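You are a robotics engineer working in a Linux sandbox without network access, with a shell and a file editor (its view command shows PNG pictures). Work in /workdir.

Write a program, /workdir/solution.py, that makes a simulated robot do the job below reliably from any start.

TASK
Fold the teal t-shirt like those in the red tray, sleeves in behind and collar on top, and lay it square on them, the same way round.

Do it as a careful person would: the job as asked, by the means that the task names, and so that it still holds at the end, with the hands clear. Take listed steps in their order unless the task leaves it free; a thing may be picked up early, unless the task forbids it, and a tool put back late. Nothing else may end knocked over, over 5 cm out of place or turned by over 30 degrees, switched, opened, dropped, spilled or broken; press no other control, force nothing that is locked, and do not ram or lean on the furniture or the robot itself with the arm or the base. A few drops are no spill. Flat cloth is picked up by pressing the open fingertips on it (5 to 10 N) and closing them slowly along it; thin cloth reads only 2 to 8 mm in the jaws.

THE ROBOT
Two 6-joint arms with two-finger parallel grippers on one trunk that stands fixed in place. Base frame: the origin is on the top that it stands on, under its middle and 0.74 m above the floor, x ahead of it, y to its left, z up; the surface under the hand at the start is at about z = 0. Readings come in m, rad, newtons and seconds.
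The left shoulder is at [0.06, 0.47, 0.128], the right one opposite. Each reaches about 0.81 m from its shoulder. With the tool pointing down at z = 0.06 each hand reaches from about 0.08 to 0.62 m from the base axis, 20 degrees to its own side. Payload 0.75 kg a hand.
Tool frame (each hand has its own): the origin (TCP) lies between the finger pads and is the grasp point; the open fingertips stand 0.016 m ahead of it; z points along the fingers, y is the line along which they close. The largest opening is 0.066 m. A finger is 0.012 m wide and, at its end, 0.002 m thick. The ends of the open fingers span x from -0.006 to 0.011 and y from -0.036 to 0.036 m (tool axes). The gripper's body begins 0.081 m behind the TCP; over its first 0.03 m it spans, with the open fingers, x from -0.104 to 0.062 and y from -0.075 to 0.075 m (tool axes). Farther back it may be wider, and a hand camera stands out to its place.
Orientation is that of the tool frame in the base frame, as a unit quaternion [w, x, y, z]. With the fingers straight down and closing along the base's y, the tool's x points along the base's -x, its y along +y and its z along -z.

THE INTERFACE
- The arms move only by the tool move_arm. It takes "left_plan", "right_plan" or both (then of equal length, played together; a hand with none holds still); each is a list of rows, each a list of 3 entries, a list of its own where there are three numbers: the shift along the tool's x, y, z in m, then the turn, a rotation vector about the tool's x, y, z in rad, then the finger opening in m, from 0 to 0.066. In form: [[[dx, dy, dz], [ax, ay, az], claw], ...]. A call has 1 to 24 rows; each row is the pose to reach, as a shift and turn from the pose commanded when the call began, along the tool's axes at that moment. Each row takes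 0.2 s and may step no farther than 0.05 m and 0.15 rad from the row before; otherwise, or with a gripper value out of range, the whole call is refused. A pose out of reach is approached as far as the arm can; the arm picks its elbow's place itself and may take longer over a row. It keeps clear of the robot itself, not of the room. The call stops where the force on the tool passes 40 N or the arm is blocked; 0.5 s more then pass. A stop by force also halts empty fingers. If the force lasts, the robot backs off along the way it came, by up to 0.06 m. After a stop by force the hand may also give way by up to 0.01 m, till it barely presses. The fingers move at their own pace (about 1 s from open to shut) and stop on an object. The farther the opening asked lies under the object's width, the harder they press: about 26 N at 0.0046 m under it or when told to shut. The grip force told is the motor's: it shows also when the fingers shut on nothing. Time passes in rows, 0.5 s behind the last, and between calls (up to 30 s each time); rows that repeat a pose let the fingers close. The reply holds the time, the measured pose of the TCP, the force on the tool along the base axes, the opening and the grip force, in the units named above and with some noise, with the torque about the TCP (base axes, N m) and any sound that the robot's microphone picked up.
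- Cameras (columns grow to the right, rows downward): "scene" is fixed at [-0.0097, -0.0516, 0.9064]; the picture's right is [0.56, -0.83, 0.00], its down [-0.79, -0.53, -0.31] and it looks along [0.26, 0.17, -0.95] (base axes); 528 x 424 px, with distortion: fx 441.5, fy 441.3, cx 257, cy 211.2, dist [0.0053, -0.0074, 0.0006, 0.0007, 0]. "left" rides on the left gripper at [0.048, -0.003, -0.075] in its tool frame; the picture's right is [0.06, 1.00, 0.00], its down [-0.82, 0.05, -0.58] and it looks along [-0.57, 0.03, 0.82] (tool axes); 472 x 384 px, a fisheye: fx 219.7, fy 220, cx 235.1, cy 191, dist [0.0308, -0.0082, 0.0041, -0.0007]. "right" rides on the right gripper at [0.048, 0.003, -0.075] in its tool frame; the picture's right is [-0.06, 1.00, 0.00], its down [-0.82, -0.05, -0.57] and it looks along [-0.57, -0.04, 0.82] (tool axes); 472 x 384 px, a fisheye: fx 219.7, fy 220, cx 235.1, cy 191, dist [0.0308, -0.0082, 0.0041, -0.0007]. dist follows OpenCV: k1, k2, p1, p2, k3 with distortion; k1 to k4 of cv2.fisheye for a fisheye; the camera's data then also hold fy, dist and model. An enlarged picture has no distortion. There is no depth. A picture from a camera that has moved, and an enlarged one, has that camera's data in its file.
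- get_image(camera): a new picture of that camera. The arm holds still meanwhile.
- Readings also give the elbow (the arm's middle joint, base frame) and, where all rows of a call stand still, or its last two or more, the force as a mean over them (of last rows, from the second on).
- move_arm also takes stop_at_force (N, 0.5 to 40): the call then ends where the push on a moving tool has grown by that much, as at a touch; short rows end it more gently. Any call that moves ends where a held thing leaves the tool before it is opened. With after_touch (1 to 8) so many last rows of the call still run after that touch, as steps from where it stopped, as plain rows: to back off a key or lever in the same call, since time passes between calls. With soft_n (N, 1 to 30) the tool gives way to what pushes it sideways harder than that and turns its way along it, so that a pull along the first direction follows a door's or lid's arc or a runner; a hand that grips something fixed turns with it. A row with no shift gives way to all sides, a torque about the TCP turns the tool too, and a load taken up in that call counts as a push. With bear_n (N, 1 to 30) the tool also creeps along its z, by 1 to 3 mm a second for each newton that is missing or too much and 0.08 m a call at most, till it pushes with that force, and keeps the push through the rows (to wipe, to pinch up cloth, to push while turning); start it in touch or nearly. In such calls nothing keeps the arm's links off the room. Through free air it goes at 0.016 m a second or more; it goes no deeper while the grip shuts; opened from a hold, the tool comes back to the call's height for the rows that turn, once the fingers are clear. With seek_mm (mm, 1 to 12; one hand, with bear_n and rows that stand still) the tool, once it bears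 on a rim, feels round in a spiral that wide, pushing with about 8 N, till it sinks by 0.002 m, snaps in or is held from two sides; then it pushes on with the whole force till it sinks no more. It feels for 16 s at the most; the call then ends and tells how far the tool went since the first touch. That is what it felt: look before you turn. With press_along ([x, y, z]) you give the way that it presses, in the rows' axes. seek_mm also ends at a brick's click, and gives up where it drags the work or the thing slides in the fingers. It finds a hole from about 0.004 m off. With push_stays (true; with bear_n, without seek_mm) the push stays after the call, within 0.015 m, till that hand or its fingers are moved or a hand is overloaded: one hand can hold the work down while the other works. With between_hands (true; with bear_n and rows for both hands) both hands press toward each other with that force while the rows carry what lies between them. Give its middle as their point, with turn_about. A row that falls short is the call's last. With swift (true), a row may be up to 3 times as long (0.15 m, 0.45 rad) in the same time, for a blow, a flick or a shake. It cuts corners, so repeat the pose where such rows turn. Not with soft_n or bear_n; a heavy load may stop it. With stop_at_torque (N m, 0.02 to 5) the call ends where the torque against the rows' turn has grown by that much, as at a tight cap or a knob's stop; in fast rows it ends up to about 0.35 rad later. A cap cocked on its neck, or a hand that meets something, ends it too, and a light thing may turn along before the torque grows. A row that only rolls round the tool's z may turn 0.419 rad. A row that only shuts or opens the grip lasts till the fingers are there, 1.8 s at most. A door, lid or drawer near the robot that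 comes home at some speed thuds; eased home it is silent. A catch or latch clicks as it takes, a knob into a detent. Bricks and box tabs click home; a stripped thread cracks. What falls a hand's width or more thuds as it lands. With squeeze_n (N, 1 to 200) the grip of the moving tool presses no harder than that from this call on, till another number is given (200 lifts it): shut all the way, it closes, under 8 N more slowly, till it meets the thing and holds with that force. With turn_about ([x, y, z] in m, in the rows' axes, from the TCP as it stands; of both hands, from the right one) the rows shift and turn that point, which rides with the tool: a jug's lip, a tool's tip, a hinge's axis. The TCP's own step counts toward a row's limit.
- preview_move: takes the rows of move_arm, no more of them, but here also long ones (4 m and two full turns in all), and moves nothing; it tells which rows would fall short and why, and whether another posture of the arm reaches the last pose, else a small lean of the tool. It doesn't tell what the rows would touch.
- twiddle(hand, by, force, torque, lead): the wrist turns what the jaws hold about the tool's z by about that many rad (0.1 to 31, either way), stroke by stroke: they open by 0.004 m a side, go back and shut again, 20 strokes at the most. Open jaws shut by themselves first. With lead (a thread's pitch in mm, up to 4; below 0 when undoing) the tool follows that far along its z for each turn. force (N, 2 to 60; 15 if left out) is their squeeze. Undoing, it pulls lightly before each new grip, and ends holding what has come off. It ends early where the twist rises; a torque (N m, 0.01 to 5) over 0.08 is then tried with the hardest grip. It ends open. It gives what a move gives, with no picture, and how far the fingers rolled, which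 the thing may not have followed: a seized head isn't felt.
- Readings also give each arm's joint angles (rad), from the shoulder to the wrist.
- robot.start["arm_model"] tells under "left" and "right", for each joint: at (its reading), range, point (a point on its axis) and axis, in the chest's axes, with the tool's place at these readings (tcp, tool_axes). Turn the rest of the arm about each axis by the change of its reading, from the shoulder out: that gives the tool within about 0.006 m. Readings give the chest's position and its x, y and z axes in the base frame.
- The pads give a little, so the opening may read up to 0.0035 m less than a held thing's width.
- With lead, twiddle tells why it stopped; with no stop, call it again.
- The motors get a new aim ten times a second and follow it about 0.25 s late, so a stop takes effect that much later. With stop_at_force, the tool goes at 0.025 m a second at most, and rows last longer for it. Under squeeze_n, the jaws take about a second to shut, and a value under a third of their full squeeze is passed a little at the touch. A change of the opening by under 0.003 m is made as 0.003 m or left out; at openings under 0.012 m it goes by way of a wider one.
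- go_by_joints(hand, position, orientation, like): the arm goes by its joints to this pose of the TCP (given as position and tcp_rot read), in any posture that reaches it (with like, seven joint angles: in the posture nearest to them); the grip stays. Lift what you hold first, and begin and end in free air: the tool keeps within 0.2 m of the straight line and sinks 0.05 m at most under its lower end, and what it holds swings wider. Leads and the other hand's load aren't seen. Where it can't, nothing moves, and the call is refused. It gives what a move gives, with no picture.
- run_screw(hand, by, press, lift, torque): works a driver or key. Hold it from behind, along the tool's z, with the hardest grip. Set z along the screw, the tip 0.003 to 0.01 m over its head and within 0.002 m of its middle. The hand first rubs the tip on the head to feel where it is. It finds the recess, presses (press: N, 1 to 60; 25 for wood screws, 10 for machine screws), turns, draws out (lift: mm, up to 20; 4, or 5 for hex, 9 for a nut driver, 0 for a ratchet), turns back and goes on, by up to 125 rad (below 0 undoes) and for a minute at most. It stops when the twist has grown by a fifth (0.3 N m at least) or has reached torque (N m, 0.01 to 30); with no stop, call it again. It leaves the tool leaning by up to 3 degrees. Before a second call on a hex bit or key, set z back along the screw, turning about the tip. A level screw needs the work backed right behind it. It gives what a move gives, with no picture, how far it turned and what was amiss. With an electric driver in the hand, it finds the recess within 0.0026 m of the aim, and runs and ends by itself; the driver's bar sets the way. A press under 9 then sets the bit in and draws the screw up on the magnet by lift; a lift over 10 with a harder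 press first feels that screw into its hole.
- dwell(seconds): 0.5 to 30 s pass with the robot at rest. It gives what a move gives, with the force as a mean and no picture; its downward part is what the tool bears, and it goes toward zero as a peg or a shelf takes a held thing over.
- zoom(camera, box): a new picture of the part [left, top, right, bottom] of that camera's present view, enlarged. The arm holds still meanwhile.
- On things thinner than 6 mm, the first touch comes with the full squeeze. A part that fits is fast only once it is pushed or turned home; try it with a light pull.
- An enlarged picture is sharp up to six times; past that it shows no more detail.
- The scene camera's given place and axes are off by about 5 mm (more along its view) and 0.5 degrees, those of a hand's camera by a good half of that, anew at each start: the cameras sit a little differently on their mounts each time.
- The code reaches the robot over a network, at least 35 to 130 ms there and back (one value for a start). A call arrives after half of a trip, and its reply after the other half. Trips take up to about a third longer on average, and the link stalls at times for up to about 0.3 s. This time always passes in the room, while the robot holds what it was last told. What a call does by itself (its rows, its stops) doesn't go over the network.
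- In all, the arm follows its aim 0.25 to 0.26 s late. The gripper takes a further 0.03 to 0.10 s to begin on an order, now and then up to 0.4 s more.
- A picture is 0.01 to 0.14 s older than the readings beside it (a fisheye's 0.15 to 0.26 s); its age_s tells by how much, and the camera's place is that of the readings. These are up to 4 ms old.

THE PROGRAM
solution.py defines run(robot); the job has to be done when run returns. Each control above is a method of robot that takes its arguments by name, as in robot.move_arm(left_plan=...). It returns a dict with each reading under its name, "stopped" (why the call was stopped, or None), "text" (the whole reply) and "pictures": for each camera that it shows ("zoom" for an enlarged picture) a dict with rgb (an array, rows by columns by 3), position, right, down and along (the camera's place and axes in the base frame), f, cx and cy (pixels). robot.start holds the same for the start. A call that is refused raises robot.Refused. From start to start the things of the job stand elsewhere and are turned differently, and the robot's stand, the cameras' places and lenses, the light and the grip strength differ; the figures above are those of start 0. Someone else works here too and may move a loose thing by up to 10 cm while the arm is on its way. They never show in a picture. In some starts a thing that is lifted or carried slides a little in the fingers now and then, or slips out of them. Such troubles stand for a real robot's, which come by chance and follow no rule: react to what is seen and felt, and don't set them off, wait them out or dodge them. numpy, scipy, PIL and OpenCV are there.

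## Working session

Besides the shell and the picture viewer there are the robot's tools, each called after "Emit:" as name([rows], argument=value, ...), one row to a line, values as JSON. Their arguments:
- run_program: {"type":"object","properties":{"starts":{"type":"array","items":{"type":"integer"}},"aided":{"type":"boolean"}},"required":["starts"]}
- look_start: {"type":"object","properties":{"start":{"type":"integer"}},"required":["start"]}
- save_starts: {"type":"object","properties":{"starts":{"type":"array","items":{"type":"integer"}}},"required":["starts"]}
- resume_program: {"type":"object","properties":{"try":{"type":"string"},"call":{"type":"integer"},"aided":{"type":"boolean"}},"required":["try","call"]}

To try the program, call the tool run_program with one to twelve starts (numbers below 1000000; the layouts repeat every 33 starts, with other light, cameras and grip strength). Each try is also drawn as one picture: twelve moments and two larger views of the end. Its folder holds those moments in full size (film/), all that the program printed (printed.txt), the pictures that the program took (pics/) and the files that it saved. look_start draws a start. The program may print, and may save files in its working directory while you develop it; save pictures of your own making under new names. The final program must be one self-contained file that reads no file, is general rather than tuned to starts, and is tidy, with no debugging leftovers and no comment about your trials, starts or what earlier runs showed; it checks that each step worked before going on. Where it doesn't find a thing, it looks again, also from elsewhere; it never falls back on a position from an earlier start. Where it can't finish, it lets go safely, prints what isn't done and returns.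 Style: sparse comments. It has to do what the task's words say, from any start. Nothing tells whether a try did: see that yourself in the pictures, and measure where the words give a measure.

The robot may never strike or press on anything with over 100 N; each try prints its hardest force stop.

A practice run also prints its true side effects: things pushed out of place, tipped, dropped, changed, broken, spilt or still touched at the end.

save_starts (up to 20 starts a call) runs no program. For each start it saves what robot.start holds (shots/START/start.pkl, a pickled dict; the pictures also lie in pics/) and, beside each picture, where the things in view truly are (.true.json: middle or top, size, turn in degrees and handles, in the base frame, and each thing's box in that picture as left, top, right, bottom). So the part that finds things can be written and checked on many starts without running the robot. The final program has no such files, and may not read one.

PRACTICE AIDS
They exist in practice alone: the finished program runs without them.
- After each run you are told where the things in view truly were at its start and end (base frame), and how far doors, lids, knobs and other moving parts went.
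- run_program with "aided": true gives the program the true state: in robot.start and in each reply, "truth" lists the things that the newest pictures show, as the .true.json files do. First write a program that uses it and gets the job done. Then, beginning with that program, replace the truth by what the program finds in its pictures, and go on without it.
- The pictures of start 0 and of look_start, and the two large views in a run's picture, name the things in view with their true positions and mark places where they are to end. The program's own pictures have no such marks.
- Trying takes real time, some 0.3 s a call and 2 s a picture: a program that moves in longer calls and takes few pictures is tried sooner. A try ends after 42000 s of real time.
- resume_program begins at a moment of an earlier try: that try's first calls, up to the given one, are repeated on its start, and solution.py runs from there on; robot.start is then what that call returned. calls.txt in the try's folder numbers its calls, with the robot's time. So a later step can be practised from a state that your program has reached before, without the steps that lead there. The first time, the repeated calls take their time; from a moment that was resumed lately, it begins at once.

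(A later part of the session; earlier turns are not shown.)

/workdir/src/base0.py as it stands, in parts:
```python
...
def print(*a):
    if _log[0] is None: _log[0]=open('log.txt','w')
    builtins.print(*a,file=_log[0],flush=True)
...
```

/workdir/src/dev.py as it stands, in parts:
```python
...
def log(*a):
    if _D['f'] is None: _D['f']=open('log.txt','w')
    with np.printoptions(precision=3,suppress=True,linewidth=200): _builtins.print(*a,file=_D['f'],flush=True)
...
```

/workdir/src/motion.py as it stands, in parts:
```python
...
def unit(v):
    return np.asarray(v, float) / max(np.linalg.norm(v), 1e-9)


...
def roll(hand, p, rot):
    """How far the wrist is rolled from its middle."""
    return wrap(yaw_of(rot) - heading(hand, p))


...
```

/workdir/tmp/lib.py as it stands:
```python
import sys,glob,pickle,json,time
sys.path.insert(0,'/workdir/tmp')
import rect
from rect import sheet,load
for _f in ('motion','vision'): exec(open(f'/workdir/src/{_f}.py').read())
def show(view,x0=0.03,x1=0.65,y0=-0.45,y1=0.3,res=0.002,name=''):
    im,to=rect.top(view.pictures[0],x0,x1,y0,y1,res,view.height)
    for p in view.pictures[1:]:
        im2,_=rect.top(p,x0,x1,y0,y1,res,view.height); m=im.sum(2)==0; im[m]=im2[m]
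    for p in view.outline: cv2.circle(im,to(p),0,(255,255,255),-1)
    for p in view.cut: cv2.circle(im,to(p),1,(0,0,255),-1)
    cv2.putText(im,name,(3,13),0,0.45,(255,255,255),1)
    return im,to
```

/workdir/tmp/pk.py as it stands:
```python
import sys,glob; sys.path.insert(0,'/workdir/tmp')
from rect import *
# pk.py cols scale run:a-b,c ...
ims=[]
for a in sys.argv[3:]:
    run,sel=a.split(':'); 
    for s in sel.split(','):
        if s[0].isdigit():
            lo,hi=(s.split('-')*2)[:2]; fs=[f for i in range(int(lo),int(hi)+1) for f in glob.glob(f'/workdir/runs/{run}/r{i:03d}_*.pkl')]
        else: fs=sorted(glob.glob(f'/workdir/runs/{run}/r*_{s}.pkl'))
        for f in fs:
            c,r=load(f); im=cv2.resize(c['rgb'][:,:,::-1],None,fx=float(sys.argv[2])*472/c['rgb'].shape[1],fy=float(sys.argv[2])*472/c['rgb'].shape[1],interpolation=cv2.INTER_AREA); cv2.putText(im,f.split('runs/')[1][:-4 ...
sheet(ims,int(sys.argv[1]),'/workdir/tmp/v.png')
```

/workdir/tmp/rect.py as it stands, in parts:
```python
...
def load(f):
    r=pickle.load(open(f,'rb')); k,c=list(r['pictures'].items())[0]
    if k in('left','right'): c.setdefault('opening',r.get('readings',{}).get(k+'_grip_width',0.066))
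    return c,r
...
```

```bash
cd /workdir; for s in 495 507 526; do echo == $s; grep -v TEXT runs/027_start$s/log.txt | awk '/^  mv/{match($0,/t=[0-9.]+/); t=substr($0,RSTART,RLENGTH)} /^LOOK|MISSED|SETB|GAVE|  rim|  pull|^flat/{print t, $0}' | cut -c1-120; done
```

```text
== 495
t=10.7   rim [0.08  0.145] [ 0.36 -0.26] 0.3 38 0.005713738795522075
t=37.3   rim [0.08  0.145] [ 0.36 -0.26] 1.15 30 0.004421641380457655
t=58.9   rim [0.08  0.145] [ 0.36 -0.26] 1.15 42 0.005245365676152816
t=77.2   rim [-0.08   0.145] [ 0.36 -0.26] 0.81 30 -0.002271131380172542
t=93.5   rim [0.08  0.145] [ 0.36 -0.26] 0.82 30 0.0005344359192970688
t=109.1   rim [-0.08   0.145] [ 0.36 -0.26] 0.82 33 -0.0017392798543537091
t=125.1   rim [0.08  0.145] [ 0.36 -0.26] 0.82 30 0.0012703672154641826
t=140.9   rim [-0.08   0.145] [ 0.36 -0.26] 0.82 31 -0.0013004164106211746
t=157.5   rim [0.08  0.145] [ 0.36 -0.26] 0.83 30 0.0018593188838354896
t=173.0   rim [-0.08   0.145] [ 0.36 -0.26] 0.82 32 -0.0021352584832707855
t=189.7   rim [0.08  0.145] [ 0.36 -0.26] 0.83 30 0.0005775578885038324
t=208.5   rim [-0.08   0.145] [ 0.34 -0.35] -0.13 40 0.005828729501403687
t=229.5 LOOK s 0.0286 1 hem 0.0 ['heaped']
t=260.6 LOOK s 0.0947 1 hem 0.948495 ['heaped', 'spread']
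t=260.6 flat 0.13625543 sun 0.0 [0.189 0.064] 0.09452970658763982
t=284.5 LOOK s 0.1436 1 hem 0.9893247 ['heaped', 'spread', 'laid']
t=284.5 flat 0.0028035666 sun 0.0028398046 [0.083 0.087] 0.03559073301481793
t=311.3 LOOK s 0.0723 1 hem 0.75598645 ['heaped', 'spread', 'laid', 'sideways']
t=338.9 LOOK s 0.0876 1 hem 0.9131209 ['spread', 'laid', 'sideways', 'spread']
t=338.9 flat 0.15557204 sun 0.0 [0.212 0.044] 0.1455601786770709
t=362.0 LOOK s 0.139 1 hem 0.9661444 ['laid', 'sideways', 'spread', 'laid']
t=362.0 flat 0.0016916163 sun 0.0 [0.082 0.09 ] 0.03922843606334833
t=370.9   pull 1 [0.156 0.06 ] [0.026 0.06 ] [0.034 0.059] True
t=386.8   pull -1 [0.159 0.06 ] [-0.023  0.06 ] [-0.028  0.06 ] True
t=393.6 LOOK f 0.099 1
t=402.2   pull 1 [0.18  0.281] [0.002 0.291] [0.008 0.287] True
t=418.3   pull -1 [0.187 0.266] [0.005 0.276] [0.    0.274] True
t=424.9 LOOK f 0.0768 1
t=445.9 LOOK folded 0.0445 1 bundle [0.235 0.084] -0.8 [0.201 0.224] 0.012 -0.03 0.0065 rumples 1568
t=452.5   rim [-0.08   0.145] [ 0.36  -0.189] -0.09 40 0.004249977943407979
t=477.6 LOOK bundle 0.0444 1
t=510.8 SETBACK the shirt does not lie square on the pile 510.8 None
t=537.3   rim [-0.08   0.145] [ 0.35 -0.35] 0.0 34 0.0011616262727574544
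t=554.3   rim [0.08  0.145] [ 0.35 -0.35] 0.01 40 0.0059047232314772685
t=572.0   rim [-0.08   0.145] [ 0.35 -0.35] -0.1 41 0.005020795751552093
t=590.7 LOOK s 0.0383 1 hem 0.6374103 ['heaped']
t=617.8 LOOK s 0.0742 1 hem 0.6638791 ['heaped', 'spread']
t=636.5 SETBACK the shirt could not be laid flat 636.5 None
t=641.2 GAVE UP Traceback (most recent call last):
t=644.5   rim [-0.08   0.145] [ 0.36 -0.26] -1.15 43 0.006347991058116037
t=664.0   rim [-0.08   0.145] [ 0.36 -0.26] -1.15 37 -0.0020848512340012615
t=680.4   rim [0.08  0.145] [ 0.36 -0.26] -1.15 33 0.0004743077718110944
t=699.9   rim [-0.08   0.145] [ 0.36 -0.26] -1.15 24 0.0015093651214797
t=718.9   rim [-0.08   0.145] [ 0.15  -0.224] -0.23 39 0.009361981440955347
== 507
t=9.2   rim [0.08  0.145] [0.38 0.35] -0.07 40 0.00438464852392173
t=24.6   rim [-0.08   0.145] [0.38 0.35] -0.06 34 0.010906375183486916
t=41.0   rim [0.08  0.145] [0.38 0.35] 0.11 39 0.005952056426734714
t=57.8 LOOK s 0.0287 1 hem 0.0 ['heaped']
t=83.9 LOOK s 0.0962 1 hem 0.9275003 ['heaped', 'spread']
t=83.9 flat 0.14405629 sun 0.0 [ 0.192 -0.096] 0.012620730365426361
t=105.6 LOOK s 0.1444 1 hem 0.956595 ['heaped', 'spread', 'laid']
t=105.6 flat 0.0042100023 sun 0.0 [ 0.085 -0.079] -0.020586363013513846
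t=114.1   pull 1 [0.154 0.06 ] [0.028 0.06 ] [0.034 0.058] True
t=128.3   pull -1 [0.157 0.06 ] [-0.025  0.06 ] [-0.033  0.059] True
t=133.8 LOOK f 0.1069 1
t=142.8   pull 1 [0.203 0.271] [-0.021  0.281] [-0.017  0.276] True
t=157.8   pull -1 [0.208 0.257] [0.026 0.267] [0.019 0.262] True
t=163.6 LOOK f 0.0768 1
t=183.8 LOOK folded 0.0448 1 bundle [ 0.24  -0.106] 3.1 [0.2   0.224] 0.012 -0.019 0.0055 rumples 48
t=189.1   rim [0.08  0.145] [0.36  0.171] 0.1 44 0.009407073714757144
t=207.9 LOOK bundle 0.0448 1
t=241.3   rim [0.08  0.145] [0.408 0.23 ] 0.08 41 0.007210253192027949
t=256.3   rim [-0.08   0.145] [0.408 0.23 ] 0.09 38 0.011092498585555985
t=273.0   rim [-0.08   0.145] [0.408 0.23 ] 0.1 46 0.010935344329774666
t=288.7   rim [0.08  0.145] [0.408 0.23 ] 0.09 44 0.008333203730061675
t=304.2   rim [-0.08   0.145] [0.408 0.23 ] 0.09 40 0.0049418253006757035
t=319.9   rim [0.08  0.145] [0.408 0.23 ] 0.06 35 0.0018189462438937265
t=335.3   rim [-0.08   0.145] [0.408 0.23 ] 0.07 40 0.007439461315877791
t=351.4   rim [-0.08   0.145] [0.408 0.23 ] 0.11 40 0.005629295989286506
== 526
t=9.2 LOOK s 0.0279 1 hem 0.0 ['heaped']
t=37.2 LOOK s 0.0935 1 hem 0.95680535 ['heaped', 'spread']
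t=37.2 flat 0.14722109 sun 0.0 [ 0.196 -0.105] 0.006405204254754838
t=59.3 LOOK s 0.1422 1 hem 0.9756753 ['heaped', 'spread', 'laid']
t=59.3 flat 0.004094423 sun 0.0 [ 0.086 -0.086] 0.0007486221418696985
t=67.3   pull 1 [0.157 0.06 ] [0.025 0.06 ] [0.03  0.062] True
t=81.3   pull -1 [0.158 0.06 ] [-0.024  0.06 ] [-0.032  0.059] True
t=86.8 LOOK f 0.1018 1
t=95.0   pull 1 [0.194 0.27 ] [-0.012  0.28 ] [-0.008  0.279] True
t=111.1   pull -1 [0.207 0.255] [0.025 0.265] [0.02  0.262] True
t=116.7 LOOK f 0.0769 1
t=135.2 MISSED the fingers shut on nothing
t=142.7 LOOK f 0.0797 1
t=159.9 MISSED the fingers shut on nothing
t=167.7 LOOK f 0.0795 1
t=183.1 MISSED the fingers shut on nothing
t=190.7 LOOK f 0.0798 1
t=210.9 LOOK folded 0.0469 1 bundle [ 0.265 -0.127] 1.0 [0.207 0.227] 0.008 -0.016 0.004 rumples 0
t=216.3   rim [0.08  0.145] [0.36  0.145] -0.29 39 -0.004345352709704903
t=234.8 LOOK bundle 0.0469 1
t=268.0   rim [-0.08   0.145] [0.412 0.333] 0.32 52 -0.0035719583077357675
```

```bash
cd /workdir; show(){ grep -v TEXT runs/027_start$1/log.txt | awk -v a=$2 -v b=$3 '/^  mv/{match($0,/t=[0-9.]+/); t=substr($0,RSTART+2,RLENGTH-2)+0} t>=a && t<=b && !/pic/ && !/seat/' | cut -c1-130; }; echo 495; show 495 76 106; echo 507; show 507 240 270; echo 514; show 514 327 356
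```

```text
495
  mv52 t=77.2 w=402 n=8  | r [0.29, -0.066, 0.114] e[-2, 0, -2] r1 F[-1, 2, 2] g28.1/0
  rim [-0.08   0.145] [ 0.36 -0.26] 0.81 30 -0.002271131380172542
  mv54 t=78.6 w=408 n=2  | r [0.299, -0.075, 0.063] e[-1, -1, -3] r1 F[1, 1, 1] g28.1/0
  low [-0.08   0.144] [ 0.36 -0.26] 0.81 27 -0.004879584013976729
  mv56 t=80.1 w=415 n=3  | r [0.306, -0.081, 0.023] e[-3, 1, 5] r0 F[-3, -1, 17] g28.5/2
  mv57 t=81.0 w=419 n=1  | r [0.306, -0.081, 0.023] e[0, 0, -1] r0 F[0, 0, 10] g28.5/1
  mv58 t=82.2 w=427 n=1  | r [0.313, -0.086, 0.026] e[8, -5, 2] r1 F[1, -3, 12] g0.0/23
  mv59 t=83.3 w=432 n=1  | r [0.306, -0.081, 0.024] e[0, 0, 0] r0 F[0, 1, 7] g18.4/1
  mv60 t=84.3 w=437 n=2  | r [0.299, -0.081, 0.044] e[-1, -6, -19] r2 F[1, 0, -3] g17.9/0
  mv61 t=87.4 w=449 n=12  | r [0.248, -0.519, 0.194] e[-2, 1, -6] r1 F[0, -1, -2] g17.9/0
  mv62 t=88.2 w=451 n=0  | r [0.248, -0.52, 0.194] e[-2, 0, -6] r1 F[-2, 0, -2] g17.9/0
  mv64 t=90.7 w=461 n=7  | r [0.34, -0.256, 0.344] e[-2, 0, -6] r1 F[-3, -3, -5] g65.5/0
  tray [ 0.359 -0.241] 137.8 [-0.754  0.038 -0.099 -0.141  0.92  -1.65   0.092  0.217 -0.209  0.142 -0.92  -2.03 ] [407, 430] 0.82
  mv66 t=93.5 w=472 n=7  | r [0.181, -0.186, 0.116] e[-2, -1, 1] r0 F[0, 1, 2] g29.9/0
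  rim [0.08  0.145] [ 0.36 -0.26] 0.82 30 0.0005344359192970688
  mv68 t=94.8 w=478 n=2  | r [0.188, -0.192, 0.065] e[-2, -1, 0] r0 F[1, 1, 2] g26.9/0
  low [0.08  0.145] [ 0.36 -0.26] 0.82 25 -0.003262061588207965
  mv70 t=96.4 w=485 n=3  | r [0.197, -0.199, 0.023] e[-2, 1, 5] r0 F[-6, -4, 27] g27.8/3
  mv71 t=97.2 w=489 n=1  | r [0.197, -0.199, 0.023] e[0, 0, -1] r0 F[1, 0, 11] g27.6/1
  mv72 t=98.5 w=495 n=1  | r [0.203, -0.202, 0.026] e[6, -3, 2] r1 F[2, -4, 15] g0.0/23
  mv73 t=99.7 w=502 n=1  | r [0.196, -0.198, 0.024] e[-1, 1, 0] r0 F[-1, 0, 9] g18.2/0
  mv74 t=100.8 w=507 n=2  | r [0.19, -0.2, 0.053] e[-1, -6, -10] r2 F[0, 0, -4] g17.9/0
  mv75 t=103.3 w=514 n=9  | r [0.247, -0.52, 0.195] e[-3, 0, -5] r1 F[-3, 1, -2] g17.9/0
  mv76 t=104.2 w=518 n=0  | r [0.247, -0.52, 0.195] e[-3, 0, -5] r1 F[-2, 0, -3] g17.9/0
507
  mv188 t=241.3 w=3627 n=12  | l [0.182, 0.096, 0.115] e[-2, 1, 0] r1 F[0, 1, 2] g28.1/0
  rim [0.08  0.145] [0.408 0.23 ] 0.08 41 0.007210253192027949
  mv190 t=242.5 w=3633 n=2  | l [0.186, 0.096, 0.065] e[-4, 0, -1] r1 F[0, -1, 1] g28.1/0
  low [0.08  0.149] [0.408 0.23 ] 0.08 35 0.005282993031367089
  mv192 t=243.9 w=3650 n=3  | l [0.195, 0.094, 0.022] e[-5, -1, 5] r0 F[-3, 4, 16] g28.1/0
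  mv193 t=244.7 w=3659 n=1  | l [0.195, 0.094, 0.022] e[0, 0, -1] r0 F[-1, 0, 9] g28.5/1
  mv194 t=245.8 w=3689 n=1  | l [0.202, 0.095, 0.025] e[6, 1, 2] r1 F[2, 1, 9] g0.0/15
  mv195 t=246.8 w=3710 n=1  | l [0.193, 0.094, 0.023] e[-2, 0, 0] r1 F[-1, -1, 8] g18.3/1
  mv196 t=247.8 w=3727 n=2  | l [0.189, 0.1, 0.048] e[1, 6, -15] r2 F[0, 0, -3] g17.9/0
  mv197 t=250.9 w=3739 n=13  | l [0.247, 0.48, 0.197] e[-3, 0, -3] r1 F[-2, 0, -1] g17.9/0
  mv198 t=251.7 w=3742 n=0  | l [0.247, 0.48, 0.197] e[-3, 0, -3] r1 F[-2, 0, -1] g17.9/0
  mv200 t=253.9 w=3751 n=7  | l [0.332, 0.202, 0.342] e[2, 1, -8] r1 F[-3, 3, -4] g65.9/0
  tray [0.351 0.177] 179.0 [ 0.928 -0.684  0.3   -0.924 -0.451 -0.299  0.136  0.305 -0.206  0.924  0.451 -1.976] [204, 361] 0.41
  mv202 t=256.3 w=3761 n=7  | l [0.183, 0.254, 0.117] e[-1, -2, 1] r0 F[0, -1, 1] g28.1/0
  rim [-0.08   0.145] [0.408 0.23 ] 0.09 38 0.011092498585555985
  mv204 t=257.5 w=3766 n=2  | l [0.187, 0.254, 0.066] e[0, -1, 0] r0 F[0, -1, 2] g28.1/0
  low [-0.08   0.152] [0.408 0.23 ] 0.09 39 0.007110876353633083
  mv206 t=258.9 w=3776 n=3  | l [0.197, 0.254, 0.017] e[-1, -1, 0] r0 F[-4, 2, 16] g28.5/1
  mv207 t=259.6 w=3780 n=1  | l [0.197, 0.254, 0.017] e[0, 0, -1] r0 F[-2, 2, 14] g28.5/0
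  mv208 t=260.8 w=3809 n=1  | l [0.198, 0.255, 0.017] e[1, 1, -2] r1 F[0, 2, 5] g6.6/22
  mv209 t=262.2 w=3841 n=3  | l [0.246, 0.296, 0.017] e[-3, 1, -4] r2 F[1, -4, -2] g5.9/22
  mv210 t=263.2 w=3866 n=1  | l [0.247, 0.297, 0.018] e[-2, 2, -4] r1 F[1, -3, -2] g17.9/0
  mv211 t=264.1 w=3888 n=2  | l [0.24, 0.299, 0.054] e[-1, 5, -7] r2 F[0, 0, -4] g17.9/0
  mv212 t=267.1 w=3900 n=12  | l [0.247, 0.479, 0.197] e[-3, -1, -3] r1 F[-2, 0, -2] g17.9/0
  mv213 t=267.9 w=3903 n=0  | l [0.247, 0.479, 0.197] e[-3, -1, -3] r1 F[-2, -1, 0] g17.9/0
514
  mv241 t=327.9 w=5220 n=8  | l [0.22, 0.168, 0.115] e[-4, -1, 0] r1 F[0, -1, 1] g30.1/0
  rim [0.08  0.145] [0.366 0.285] 0.14 40 0.006240037938138238
  mv243 t=329.2 w=5225 n=2  | l [0.226, 0.169, 0.067] e[-4, -1, 1] r1 F[0, -1, 2] g27.2/0
  low [0.08  0.149] [0.366 0.285] 0.14 38 0.006240037938138238
  mv245 t=330.7 w=5230 n=3  | l [0.236, 0.171, 0.018] e[-2, 0, 1] r1 F[-3, 3, 13] g27.5/1
  mv246 t=331.5 w=5233 n=1  | l [0.236, 0.171, 0.018] e[0, 0, -1] r1 F[-1, -1, 11] g27.2/0
  mv247 t=332.6 w=5247 n=1  | l [0.236, 0.171, 0.019] e[0, 0, -1] r1 F[0, -1, 9] g6.1/33
  mv248 t=333.7 w=5253 n=2  | l [0.236, 0.172, 0.019] e[2, 2, -3] r1 F[2, 3, 2] g5.4/33
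  mv249 t=334.7 w=5264 n=1  | l [0.234, 0.171, 0.019] e[0, 1, -3] r0 F[-1, 1, 1] g18.2/0
  mv250 t=335.7 w=5267 n=2  | l [0.226, 0.173, 0.047] e[0, 5, -14] r2 F[1, -1, -4] g18.2/0
  mv251 t=338.5 w=5274 n=11  | l [0.247, 0.48, 0.195] e[-3, 0, -5] r1 F[-2, -1, -2] g18.2/0
  mv252 t=339.3 w=5276 n=0  | l [0.248, 0.48, 0.196] e[-2, 0, -4] r1 F[-2, -1, -2] g18.2/0
  mv254 t=341.4 w=5282 n=6  | l [0.346, 0.295, 0.344] e[-2, -1, -6] r1 F[-4, 2, -4] g65.6/0
  tray [0.385 0.267] 4.1 [ 0.847  0.518 -2.102 -0.187  0.099 -0.645 -0.572  0.384  0.188  0.188 -0.099 -0.48 ] [181, 247] 0.35
  mv256 t=344.2 w=5290 n=8  | l [0.221, 0.172, 0.116] e[-3, 1, 1] r1 F[0, 0, 1] g29.8/0
  rim [0.08  0.145] [0.366 0.285] 0.15 38 0.006321565394757089
  mv258 t=345.4 w=5294 n=2  | l [0.228, 0.173, 0.066] e[-2, 1, 0] r1 F[0, -1, 1] g26.9/0
  low [0.08  0.149] [0.366 0.285] 0.15 39 0.005966516020687707
  mv260 t=346.9 w=5302 n=3  | l [0.236, 0.173, 0.018] e[-2, 1, 1] r1 F[-3, 2, 16] g27.2/1
  mv261 t=347.7 w=5305 n=1  | l [0.236, 0.173, 0.018] e[0, 0, -1] r1 F[-1, -2, 12] g26.9/0
  mv262 t=348.9 w=5321 n=1  | l [0.236, 0.173, 0.019] e[-1, -1, 0] r2 F[0, -1, 9] g6.1/33
  mv263 t=350.0 w=5326 n=2  | l [0.235, 0.173, 0.018] e[1, 4, -3] r1 F[-1, 5, 4] g5.4/33
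  mv264 t=351.0 w=5330 n=1  | l [0.232, 0.172, 0.018] e[-2, 3, -4] r1 F[0, 3, 1] g18.2/0
  mv265 t=352.0 w=5333 n=2  | l [0.226, 0.173, 0.048] e[-1, 5, -13] r2 F[0, 1, -3] g18.2/0
  mv266 t=354.8 w=5339 n=11  | l [0.249, 0.479, 0.196] e[-1, -1, -5] r1 F[-1, 0, -3] g18.2/0
  mv267 t=355.6 w=5341 n=0  | l [0.249, 0.48, 0.196] e[-1, 0, -4] r1 F[1, 0, -1] g18.2/0
```

```bash
cd /workdir; show(){ grep -v TEXT runs/027_start$1/log.txt | awk -v a=$2 -v b=$3 '/^  mv/{match($0,/t=[0-9.]+/); t=substr($0,RSTART+2,RLENGTH-2)+0} t>=a && t<=b && !/seat/' | cut -c1-190; }; echo 526; show 526 116 137; show 526 190 203; echo 514; show 514 55 70; show 514 99 117; grep -B3 -A3 'force on the tool' runs/027_start514/log.txt | grep -v TEXT | cut -c1-250 | head -12
```

```text
526
  mv82 t=116.7 w=2195 n=0  | r [0.249, -0.52, 0.196] e[-1, 0, -4] r1 F[2, -1, 1] g20.1/0
  pic19 call83 scene
LOOK f 0.0769 1
  pic20 call84 Vf
  edges 1 [0.087 0.09  0.093 0.1   0.1   0.094 0.086]
  edges -1 [0.088 0.091 0.09  0.1   0.093 0.091 0.088]
  mv84 t=120.1 w=2211 n=13  | l [0.487, -0.003, 0.038] e[-3, 1, -12] r1 F[-8, 6, 1] g43.7/0 | r [0.476, -0.158, 0.046] e[-3, -2, -4] r1 F[-1, -1, 1] g44.0/0
  pic21 call85 left
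  aim [ 0.489 -0.009] [-0.002 -0.002] 0.96 0.84
  pic22 call86 right
  aim [ 0.478 -0.153] [-0.014 -0.01 ] 0.87 0.92
  mv87 t=121.7 w=2251 n=4  | l [0.486, -0.002, 0.017] e[0, 1, 7] r1 F[-5, 8, 18] g41.5/0 | r [0.459, -0.167, 0.013] e[-3, 2, 2] r1 F[-5, -5, 16] g42.2/0
  mv88 t=122.4 w=2288 n=1  | r [0.459, -0.167, 0.013] e[-3, 2, 9] r1 F[-10, -7, 23] g41.5/0
  mv89 t=125.5 w=2440 n=1  | l [0.498, 0.002, 0.016] e[12, 5, 5] r1 F[2, 2, 8] g0.0/5 | r [0.462, -0.164, 0.013] e[0, 5, 8] r1 F[-2, -2, 15] g2.7/16
  mv90 t=126.4 w=2479 n=1  | l [0.489, 0.004, 0.016] e[5, 7, -20] r2 F[9, -7, 0] g0.0/6
  mv91 t=127.9 w=2541 n=1  | l [0.482, -0.0, 0.017] e[-2, 3, -19] r2 F[5, -4, 0] g51.9/0
  mv92 t=128.9 w=2573 n=2  | l [0.482, -0.007, 0.016] e[2, 3, 5] r1 F[-5, 8, 16] g50.2/0
  mv93 t=129.7 w=2594 n=1  | l [0.482, -0.008, 0.016] e[2, 2, 9] r1 F[-6, 8, 18] g50.2/0
  mv94 t=135.2 w=2740 n=1  | l [0.482, -0.01, 0.016] e[2, 0, 9] r1 F[-2, 5, 15] g0.0/6
MISSED the fingers shut on nothing
  mv95 t=136.6 w=2785 n=1  | l [0.494, -0.005, 0.017] e[13, 5, 9] r2 F[4, -2, 8] g38.8/0 | r [0.459, -0.16, 0.014] e[-2, 8, 9] r1 F[-3, -2, 18] g37.9/0
  mv133 t=190.7 w=3932 n=0  | r [0.25, -0.52, 0.197] e[0, 0, -3] r1 F[3, -1, 0] g39.9/0
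  pic31 call134 scene
LOOK f 0.0798 1
  pic32 call135 Vf
  edges 1 [0.086 0.092 0.098 0.107 0.111 0.106 0.096]
  edges -1 [0.089 0.091 0.093 0.098 0.094 0.091 0.095]
  mv135 t=194.3 w=3944 n=14  | l [0.512, -0.017, 0.043] e[0, 3, -7] r1 F[-2, 1, 3] g44.0/0 | r [0.499, -0.182, 0.046] e[0, -4, -5] r1 F[2, 1, 2] g43.9/0
  pic33 call136 left
  aim [ 0.513 -0.025] [-0.004 -0.004] 0.96 0.89
  pic34 call137 right
  aim [ 0.498 -0.176] [-0.014 -0.008] 0.94 0.91
  mv138 t=195.8 w=3974 n=4  | l [0.509, -0.019, 0.018] e[4, 2, 8] r1 F[-4, 6, 15] g43.2/0 | r [0.481, -0.189, 0.013] e[0, -2, 2] r1 F[-2, -3, 15] g43.2/0
  mv139 t=196.6 w=4002 n=1  | r [0.481, -0.189, 0.013] e[1, -2, 9] r1 F[-8, -8, 22] g42.3/0
  mv140 t=198.9 w=4073 n=1  | l [0.504, -0.027, 0.019] e[-1, -5, 8] r1 F[-3, 1, 10] g3.7/16 | r [0.481, -0.183, 0.014] e[1, 4, 10] r1 F[-3, -1, 17] g2.7/25
  got [-0.004 -0.003] [-0.003  0.003]
  mv141 t=200.9 w=4129 n=7  | l [0.511, -0.021, 0.172] e[0, -1, -32] r4 F[3, -2, -2] g3.2/15 | r [0.514, -0.186, 0.181] e[-2, 1, -26] r3 F[1, 1, -2] g2.7/15
  pic35 call142 scene
drag tops [0.421 0.405] gap 0.156 panel [-0.021  0.108] 0.03844259002118777
514
  mv44 t=55.2 w=809 n=0  | r [0.252, -0.52, 0.198] e[2, 0, -2] r0 F[4, 0, 1] g40.3/0
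  pic11 call45 scene
LOOK s 0.0992 1 hem 0.9129876 ['heaped', 'spread']
  pic12 call46 Vs
flat 0.12965873 sun 0.0 [ 0.184 -0.085] -0.002394663881855485
  mv46 t=58.2 w=819 n=11  | l [0.195, 0.057, 0.043] e[-2, 3, -3] r0 F[-1, 0, 1] g32.3/0 | r [0.191, -0.232, 0.046] e[-3, -1, 0] r0 F[0, 1, 2] g32.3/0
  pic13 call47 left
  aim [0.193 0.054] [-0.008 -0.014] 0.92 0.76
  pic14 call48 right
  aim [ 0.19  -0.232] [-0.008  0.002] 0.95 0.8
  mv49 t=59.7 w=844 n=3  | l [0.189, 0.05, 0.016] e[0, 5, 5] r1 F[-3, 11, 20] g30.4/0 | r [0.186, -0.234, 0.018] e[1, 0, 3] r0 F[0, -1, 12] g32.0/0
  mv50 t=60.5 w=866 n=1  | l [0.189, 0.05, 0.016] e[0, 5, 9] r1 F[-5, 16, 26] g29.8/0
  mv51 t=62.9 w=936 n=1  | l [0.186, 0.036, 0.015] e[-2, -9, 9] r2 F[-1, -4, 12] g0.0/26 | r [0.185, -0.231, 0.017] e[0, 3, 3] r1 F[-1, 0, 12] g2.6/15
  mv52 t=63.8 w=962 n=1  | l [0.188, 0.051, 0.022] e[0, 5, -14] r2 F[2, -5, 0] g0.0/26
  mv53 t=65.0 w=996 n=1  | l [0.188, 0.051, 0.022] e[0, 5, -14] r2 F[1, -4, -2] g40.0/0
  mv54 t=66.0 w=1021 n=2  | l [0.192, 0.046, 0.016] e[-3, 5, 6] r1 F[-3, 9, 21] g41.6/5
  mv55 t=66.8 w=1043 n=1  | l [0.192, 0.046, 0.016] e[-2, 5, 9] r1 F[-4, 12, 26] g41.9/6
  mv56 t=69.7 w=1128 n=1 stopped in row 1 (left hand): the force on the tool passed its limit at 45 N (the readings are from after the stop); the commanded pose is now the measured one | l [
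MISSED the fingers shut on nothing
  mv74 t=99.4 w=1786 n=0  | r [0.246, -0.52, 0.195] e[-4, 0, -5] r1 F[-3, 2, -2] g24.6/0
  pic19 call75 scene
LOOK s 0.1363 1 hem 0.9536261 ['heaped', 'spread', 'laid']
  pic20 call76 Vs
flat 0.011164875 sun 0.00086648826 [ 0.467 -0.072] -3.1345541458575
  mv76 t=102.5 w=1875 n=11  | l [0.453, 0.082, 0.042] e[-4, 5, -3] r1 F[0, 0, 2] g31.7/0 | r [0.461, -0.227, 0.043] e[1, -1, -3] r0 F[1, 0, 2] g31.4/0
  pic21 call77 left
  aim [0.453 0.077] [ 0.    -0.016] 0.96 0.63
  pic22 call78 right
  aim [ 0.456 -0.226] [-0.006 -0.006] 0.96 0.78
  mv79 t=103.9 w=1919 n=3  | l [0.454, 0.068, 0.018] e[0, 4, 7] r0 F[-4, 4, 14] g31.4/0 | r [0.451, -0.232, 0.016] e[1, 1, 5] r0 F[0, 0, 14] g31.4/0
  mv80 t=104.7 w=1942 n=1  | r [0.453, -0.231, 0.016] e[3, 2, 9] r1 F[0, 0, 19] g31.4/0
  mv81 t=106.9 w=2003 n=1  | l [0.452, 0.061, 0.018] e[-3, -4, 7] r1 F[1, -2, 13] g0.0/26 | r [0.451, -0.224, 0.016] e[1, 8, 9] r2 F[-1, 3, 16] g2.6/16
  mv82 t=107.7 w=2026 n=1  | l [0.45, 0.068, 0.018] e[-5, 2, -18] r2 F[7, -6, 2] g0.0/26
  mv83 t=109.1 w=2064 n=1  | l [0.451, 0.07, 0.018] e[-3, 4, -18] r2 F[3, -4, 1] g40.0/0
  mv84 t=110.1 w=2094 n=2  | l [0.452, 0.069, 0.017] e[4, 8, 6] r2 F[-6, 7, 21] g41.3/4
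  mv85 t=110.9 w=2117 n=1  | l [0.452, 0.069, 0.017] e[4, 8, 9] r2 F[-6, 10, 22] g41.3/5
  mv86 t=116.5 w=2351 n=1  | l [0.451, 0.057, 0.018] e[3, -3, 10] r2 F[4, -4, 16] g0.0/5
MISSED the fingers shut on nothing
  mv53 t=65.0 w=996 n=1  | l [0.188, 0.051, 0.022] e[0, 5, -14] r2 F[1, -4, -2] g40.0/0
  mv54 t=66.0 w=1021 n=2  | l [0.192, 0.046, 0.016] e[-3, 5, 6] r1 F[-3, 9, 21] g41.6/5
  mv55 t=66.8 w=1043 n=1  | l [0.192, 0.046, 0.016] e[-2, 5, 9] r1 F[-4, 12, 26] g41.9/6
  mv56 t=69.7 w=1128 n=1 stopped in row 1 (left hand): the force on the tool passed its limit at 45 N (the readings are from after the stop); the commanded pose is now the measured one | l [0.192, 0.048, 0.017] e[-2, 8, 9] r1 F[-1, 0, 0] g37.8/0
MISSED the fingers shut on nothing
  mv57 t=71.1 w=1165 n=1  | l [0.192, 0.049, 0.016] e[0, 1, 0] r0 F[0, -3, 1] g40.3/0 | r [0.186, -0.23, 0.018] e[1, 3, 3] r1 F[0, -1, 4] g39.4/0
  mv58 t=72.1 w=1194 n=2  | l [0.19, 0.057, 0.046] e[-2, 5, -11] r1 F[0, 0, -3] g40.3/0 | r [0.184, -0.235, 0.05] e[-1, -1, -5] r0 F[0, 0, -3] g39.4/0
```

```bash
cd /workdir; rm -f tmp/v.png; python3 tmp/pk.py 4 0.85 027_start526:20,21,24,25,28,29,32,33 027_start514:12,13,16,17; cat > tmp/t_miss2.py <<'EOF'
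exec(open('/workdir/tmp/lib.py').read()); import re
rows=[]
num=lambda s:[float(x) for x in re.findall(r'-?\d+\.\d*(?:e-?\d+)?',s)]
for pat in sys.argv[1:]:
  for d in sorted(glob.glob('/workdir/runs/'+pat)):
    if not glob.glob(d+'/log.txt'): continue
    L=[l.rstrip() for l in open(d+'/log.txt') if 'TEXT' not in l]; last={}; Y={}; armed={}; n={}; S={}
    for i,l in enumerate(L):
        m=re.match(r'  pic(\d+) call\d+ (left|right)$',l)
        if m and i+1<len(L) and L[i+1].startswith('  aim'):
            c,r=load(glob.glob(f'{d}/r{int(m[1]):03d}_*.pkl')[0]); h=m[2]
            Y[h[0]]=Rotation.from_quat(np.roll(r['readings'][h+'_tcp_rot'],-1)).as_matrix(); armed[h[0]]=True; n[h[0]]=0; S[h[0]]=np.array(num(L[i+1])[2:4])
        if l.startswith(('  got','MISSED')): armed={}
        for h,p,e,F,g,gf in re.findall(r'\| ([lr]) (\[.*?\]) e(\[.*?\]) r\d+ F(\[.*?\]) g([\d.]+)/(\d+)',l):
            s=(np.array(eval(p)),np.array(eval(e)),np.array(eval(F)),float(g))
            if armed.get(h) and h in last and last[h][3]>20 and s[3]<15:
                n[h]+=1; y=Y[h][:,1]; rows.append((d[-3:],h,n[h],s[3],(s[1]-last[h][1])@y,last[h][2][2],last[h][1][2],1000*S[h]@unit(y[:2]),y[2],last[h][2]@y,last[h][3],s[0]))
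            last[h]=s
R=[r for r in rows if r[2]==1]; A=np.array([r[3:11] for r in R]); ok=A[:,0]>.8
print(len(R),'misses',(~ok).sum())
for k,name in enumerate(['g','drift','Fz','held','shift_y','tilt','Fy','open']): print(name,'ok',np.round(np.percentile(A[ok,k],[2,10,50,90,98]),2))
X=np.c_[A[:,4],A[:,5],A[:,6],np.ones(len(A))]; c=np.linalg.lstsq(X,A[:,1],rcond=None)[0]; print('drift ~ shift,tilt,Fy',c,np.std(A[:,1]),np.std(A[:,1]-X@c))
for r in rows:
    if r[3]<=.8 or r[2]>1: print(*r[:3],'g',r[3],'drift %.0f Fz %d held %d shift %.0f tilt %.2f Fy %.0f open %.0f'%r[4:11],r[11])
for lo,hi in ((0,4),(4,8),(8,12),(12,16),(16,40)):
    m=(abs(A[:,4])>=lo)&(abs(A[:,4])<hi); print('shift',lo,hi,m.sum(),(m&~ok).sum())
for lo,hi in ((-9,10),(10,14),(14,18),(18,22),(22,50)):
    m=(A[:,2]>=lo)&(A[:,2]<hi); print('Fz',lo,hi,m.sum(),(m&~ok).sum())
EOF
python3 tmp/t_miss2.py '021_*' '022_*' '026_*' '027_*'
```

```text
696 misses 15
g ok [ 2.   2.3  3.6  7.  10.6]
drift ok [-8.48 -5.96 -0.95  5.01  7.41]
Fz ok [12. 14. 18. 22. 24.]
held ok [ 3.  5.  8. 12. 15.]
shift_y ok [-14.55  -8.29   0.     9.35  14.07]
tilt ok [-0.07 -0.01  0.    0.01  0.07]
Fy ok [-7.2  -3.54  0.12  4.14  8.75]
open ok [30.8 31.2 39.1 42.5 44.7]
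drift ~ shift,tilt,Fy [ 2.67458297e-02  7.71197077e+01 -9.21085016e-01 -1.27309854e-01] 4.593445476009114 3.8331490330362534
332 l 1 g 0.0 drift -5 Fz 23 held 17 shift -4 tilt -0.08 Fy -6 open 43 [ 0.502 -0.003  0.028]
332 l 2 g 2.7 drift -3 Fz 17 held 8 shift -4 tilt -0.08 Fy -9 open 51 [ 0.496 -0.006  0.028]
338 r 1 g 0.0 drift 2 Fz 20 held 3 shift 17 tilt -0.00 Fy -8 open 31 [ 0.061 -0.226  0.021]
338 r 2 g 0.0 drift 2 Fz 18 held 3 shift 17 tilt -0.00 Fy -6 open 39 [ 0.066 -0.221  0.021]
389 r 1 g 0.0 drift 4 Fz 21 held 5 shift -4 tilt -0.01 Fy -5 open 32 [ 0.148 -0.23   0.017]
389 r 2 g 3.2 drift 5 Fz 18 held 5 shift -4 tilt -0.01 Fy -6 open 39 [ 0.148 -0.223  0.017]
463 l 1 g 0.0 drift 11 Fz 17 held 9 shift 2 tilt -0.08 Fy -6 open 42 [0.51  0.021 0.01 ]
463 l 2 g 0.0 drift 11 Fz 17 held 9 shift 2 tilt -0.08 Fy -4 open 50 [0.508 0.02  0.01 ]
463 l 1 g 0.6 drift 11 Fz 16 held 9 shift -2 tilt -0.08 Fy -6 open 43 [0.504 0.008 0.009]
463 l 2 g 2.2 drift 5 Fz 16 held 9 shift -2 tilt -0.08 Fy -4 open 51 [0.498 0.    0.01 ]
475 l 1 g 0.0 drift -6 Fz 21 held 9 shift -16 tilt 0.01 Fy 8 open 31 [0.207 0.072 0.02 ]
475 l 2 g 0.0 drift -5 Fz 20 held 9 shift -16 tilt 0.01 Fy 8 open 39 [0.21  0.064 0.019]
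475 l 1 g 0.0 drift -7 Fz 19 held 9 shift -16 tilt 0.01 Fy 7 open 32 [0.203 0.059 0.019]
475 l 2 g 0.0 drift -5 Fz 19 held 9 shift -16 tilt 0.01 Fy 6 open 39 [0.206 0.052 0.019]
475 l 1 g 0.0 drift -5 Fz 20 held 9 shift -14 tilt 0.01 Fy 6 open 31 [0.208 0.055 0.019]
475 l 2 g 0.0 drift -6 Fz 20 held 9 shift -14 tilt 0.01 Fy 8 open 39 [0.21  0.048 0.019]
502 r 1 g 0.0 drift 2 Fz 18 held 8 shift 4 tilt -0.00 Fy -2 open 31 [ 0.146 -0.061  0.019]
502 r 2 g 3.1 drift 7 Fz 20 held 7 shift 4 tilt -0.00 Fy -8 open 39 [ 0.147 -0.052  0.018]
514 l 1 g 0.0 drift -14 Fz 26 held 9 shift -14 tilt 0.01 Fy 16 open 30 [0.186 0.036 0.015]
514 l 1 g 0.0 drift -8 Fz 14 held 7 shift -16 tilt 0.01 Fy 4 open 31 [0.452 0.061 0.018]
514 l 2 g 0.0 drift -11 Fz 22 held 9 shift -16 tilt 0.01 Fy 10 open 41 [0.451 0.057 0.018]
514 l 1 g 0.0 drift -6 Fz 20 held 9 shift -21 tilt 0.01 Fy 8 open 31 [0.127 0.048 0.016]
514 l 2 g 2.6 drift -7 Fz 21 held 9 shift -21 tilt 0.01 Fy 8 open 40 [0.128 0.039 0.017]
526 l 1 g 0.0 drift 12 Fz 18 held 7 shift -2 tilt -0.07 Fy -6 open 42 [0.498 0.002 0.016]
526 l 2 g 0.0 drift -0 Fz 18 held 9 shift -2 tilt -0.07 Fy -7 open 50 [ 0.482 -0.01   0.016]
526 l 1 g 0.0 drift 10 Fz 17 held 7 shift -6 tilt -0.08 Fy -4 open 42 [0.497 0.009 0.016]
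526 l 2 g 0.0 drift -4 Fz 17 held 9 shift -6 tilt -0.08 Fy -10 open 50 [ 0.488 -0.001  0.016]
526 l 1 g 0.0 drift 13 Fz 16 held 9 shift -5 tilt -0.08 Fy -5 open 43 [0.508 0.008 0.015]
526 l 2 g 0.0 drift -0 Fz 19 held 9 shift -5 tilt -0.08 Fy -8 open 50 [ 0.496 -0.001  0.016]
shift 0 4 325 4
shift 4 8 193 4
shift 8 12 110 0
shift 12 16 49 3
shift 16 40 19 4
Fz -9 10 2 0
Fz 10 14 43 0
Fz 14 18 271 5
Fz 18 22 299 8
Fz 22 50 81 2
```

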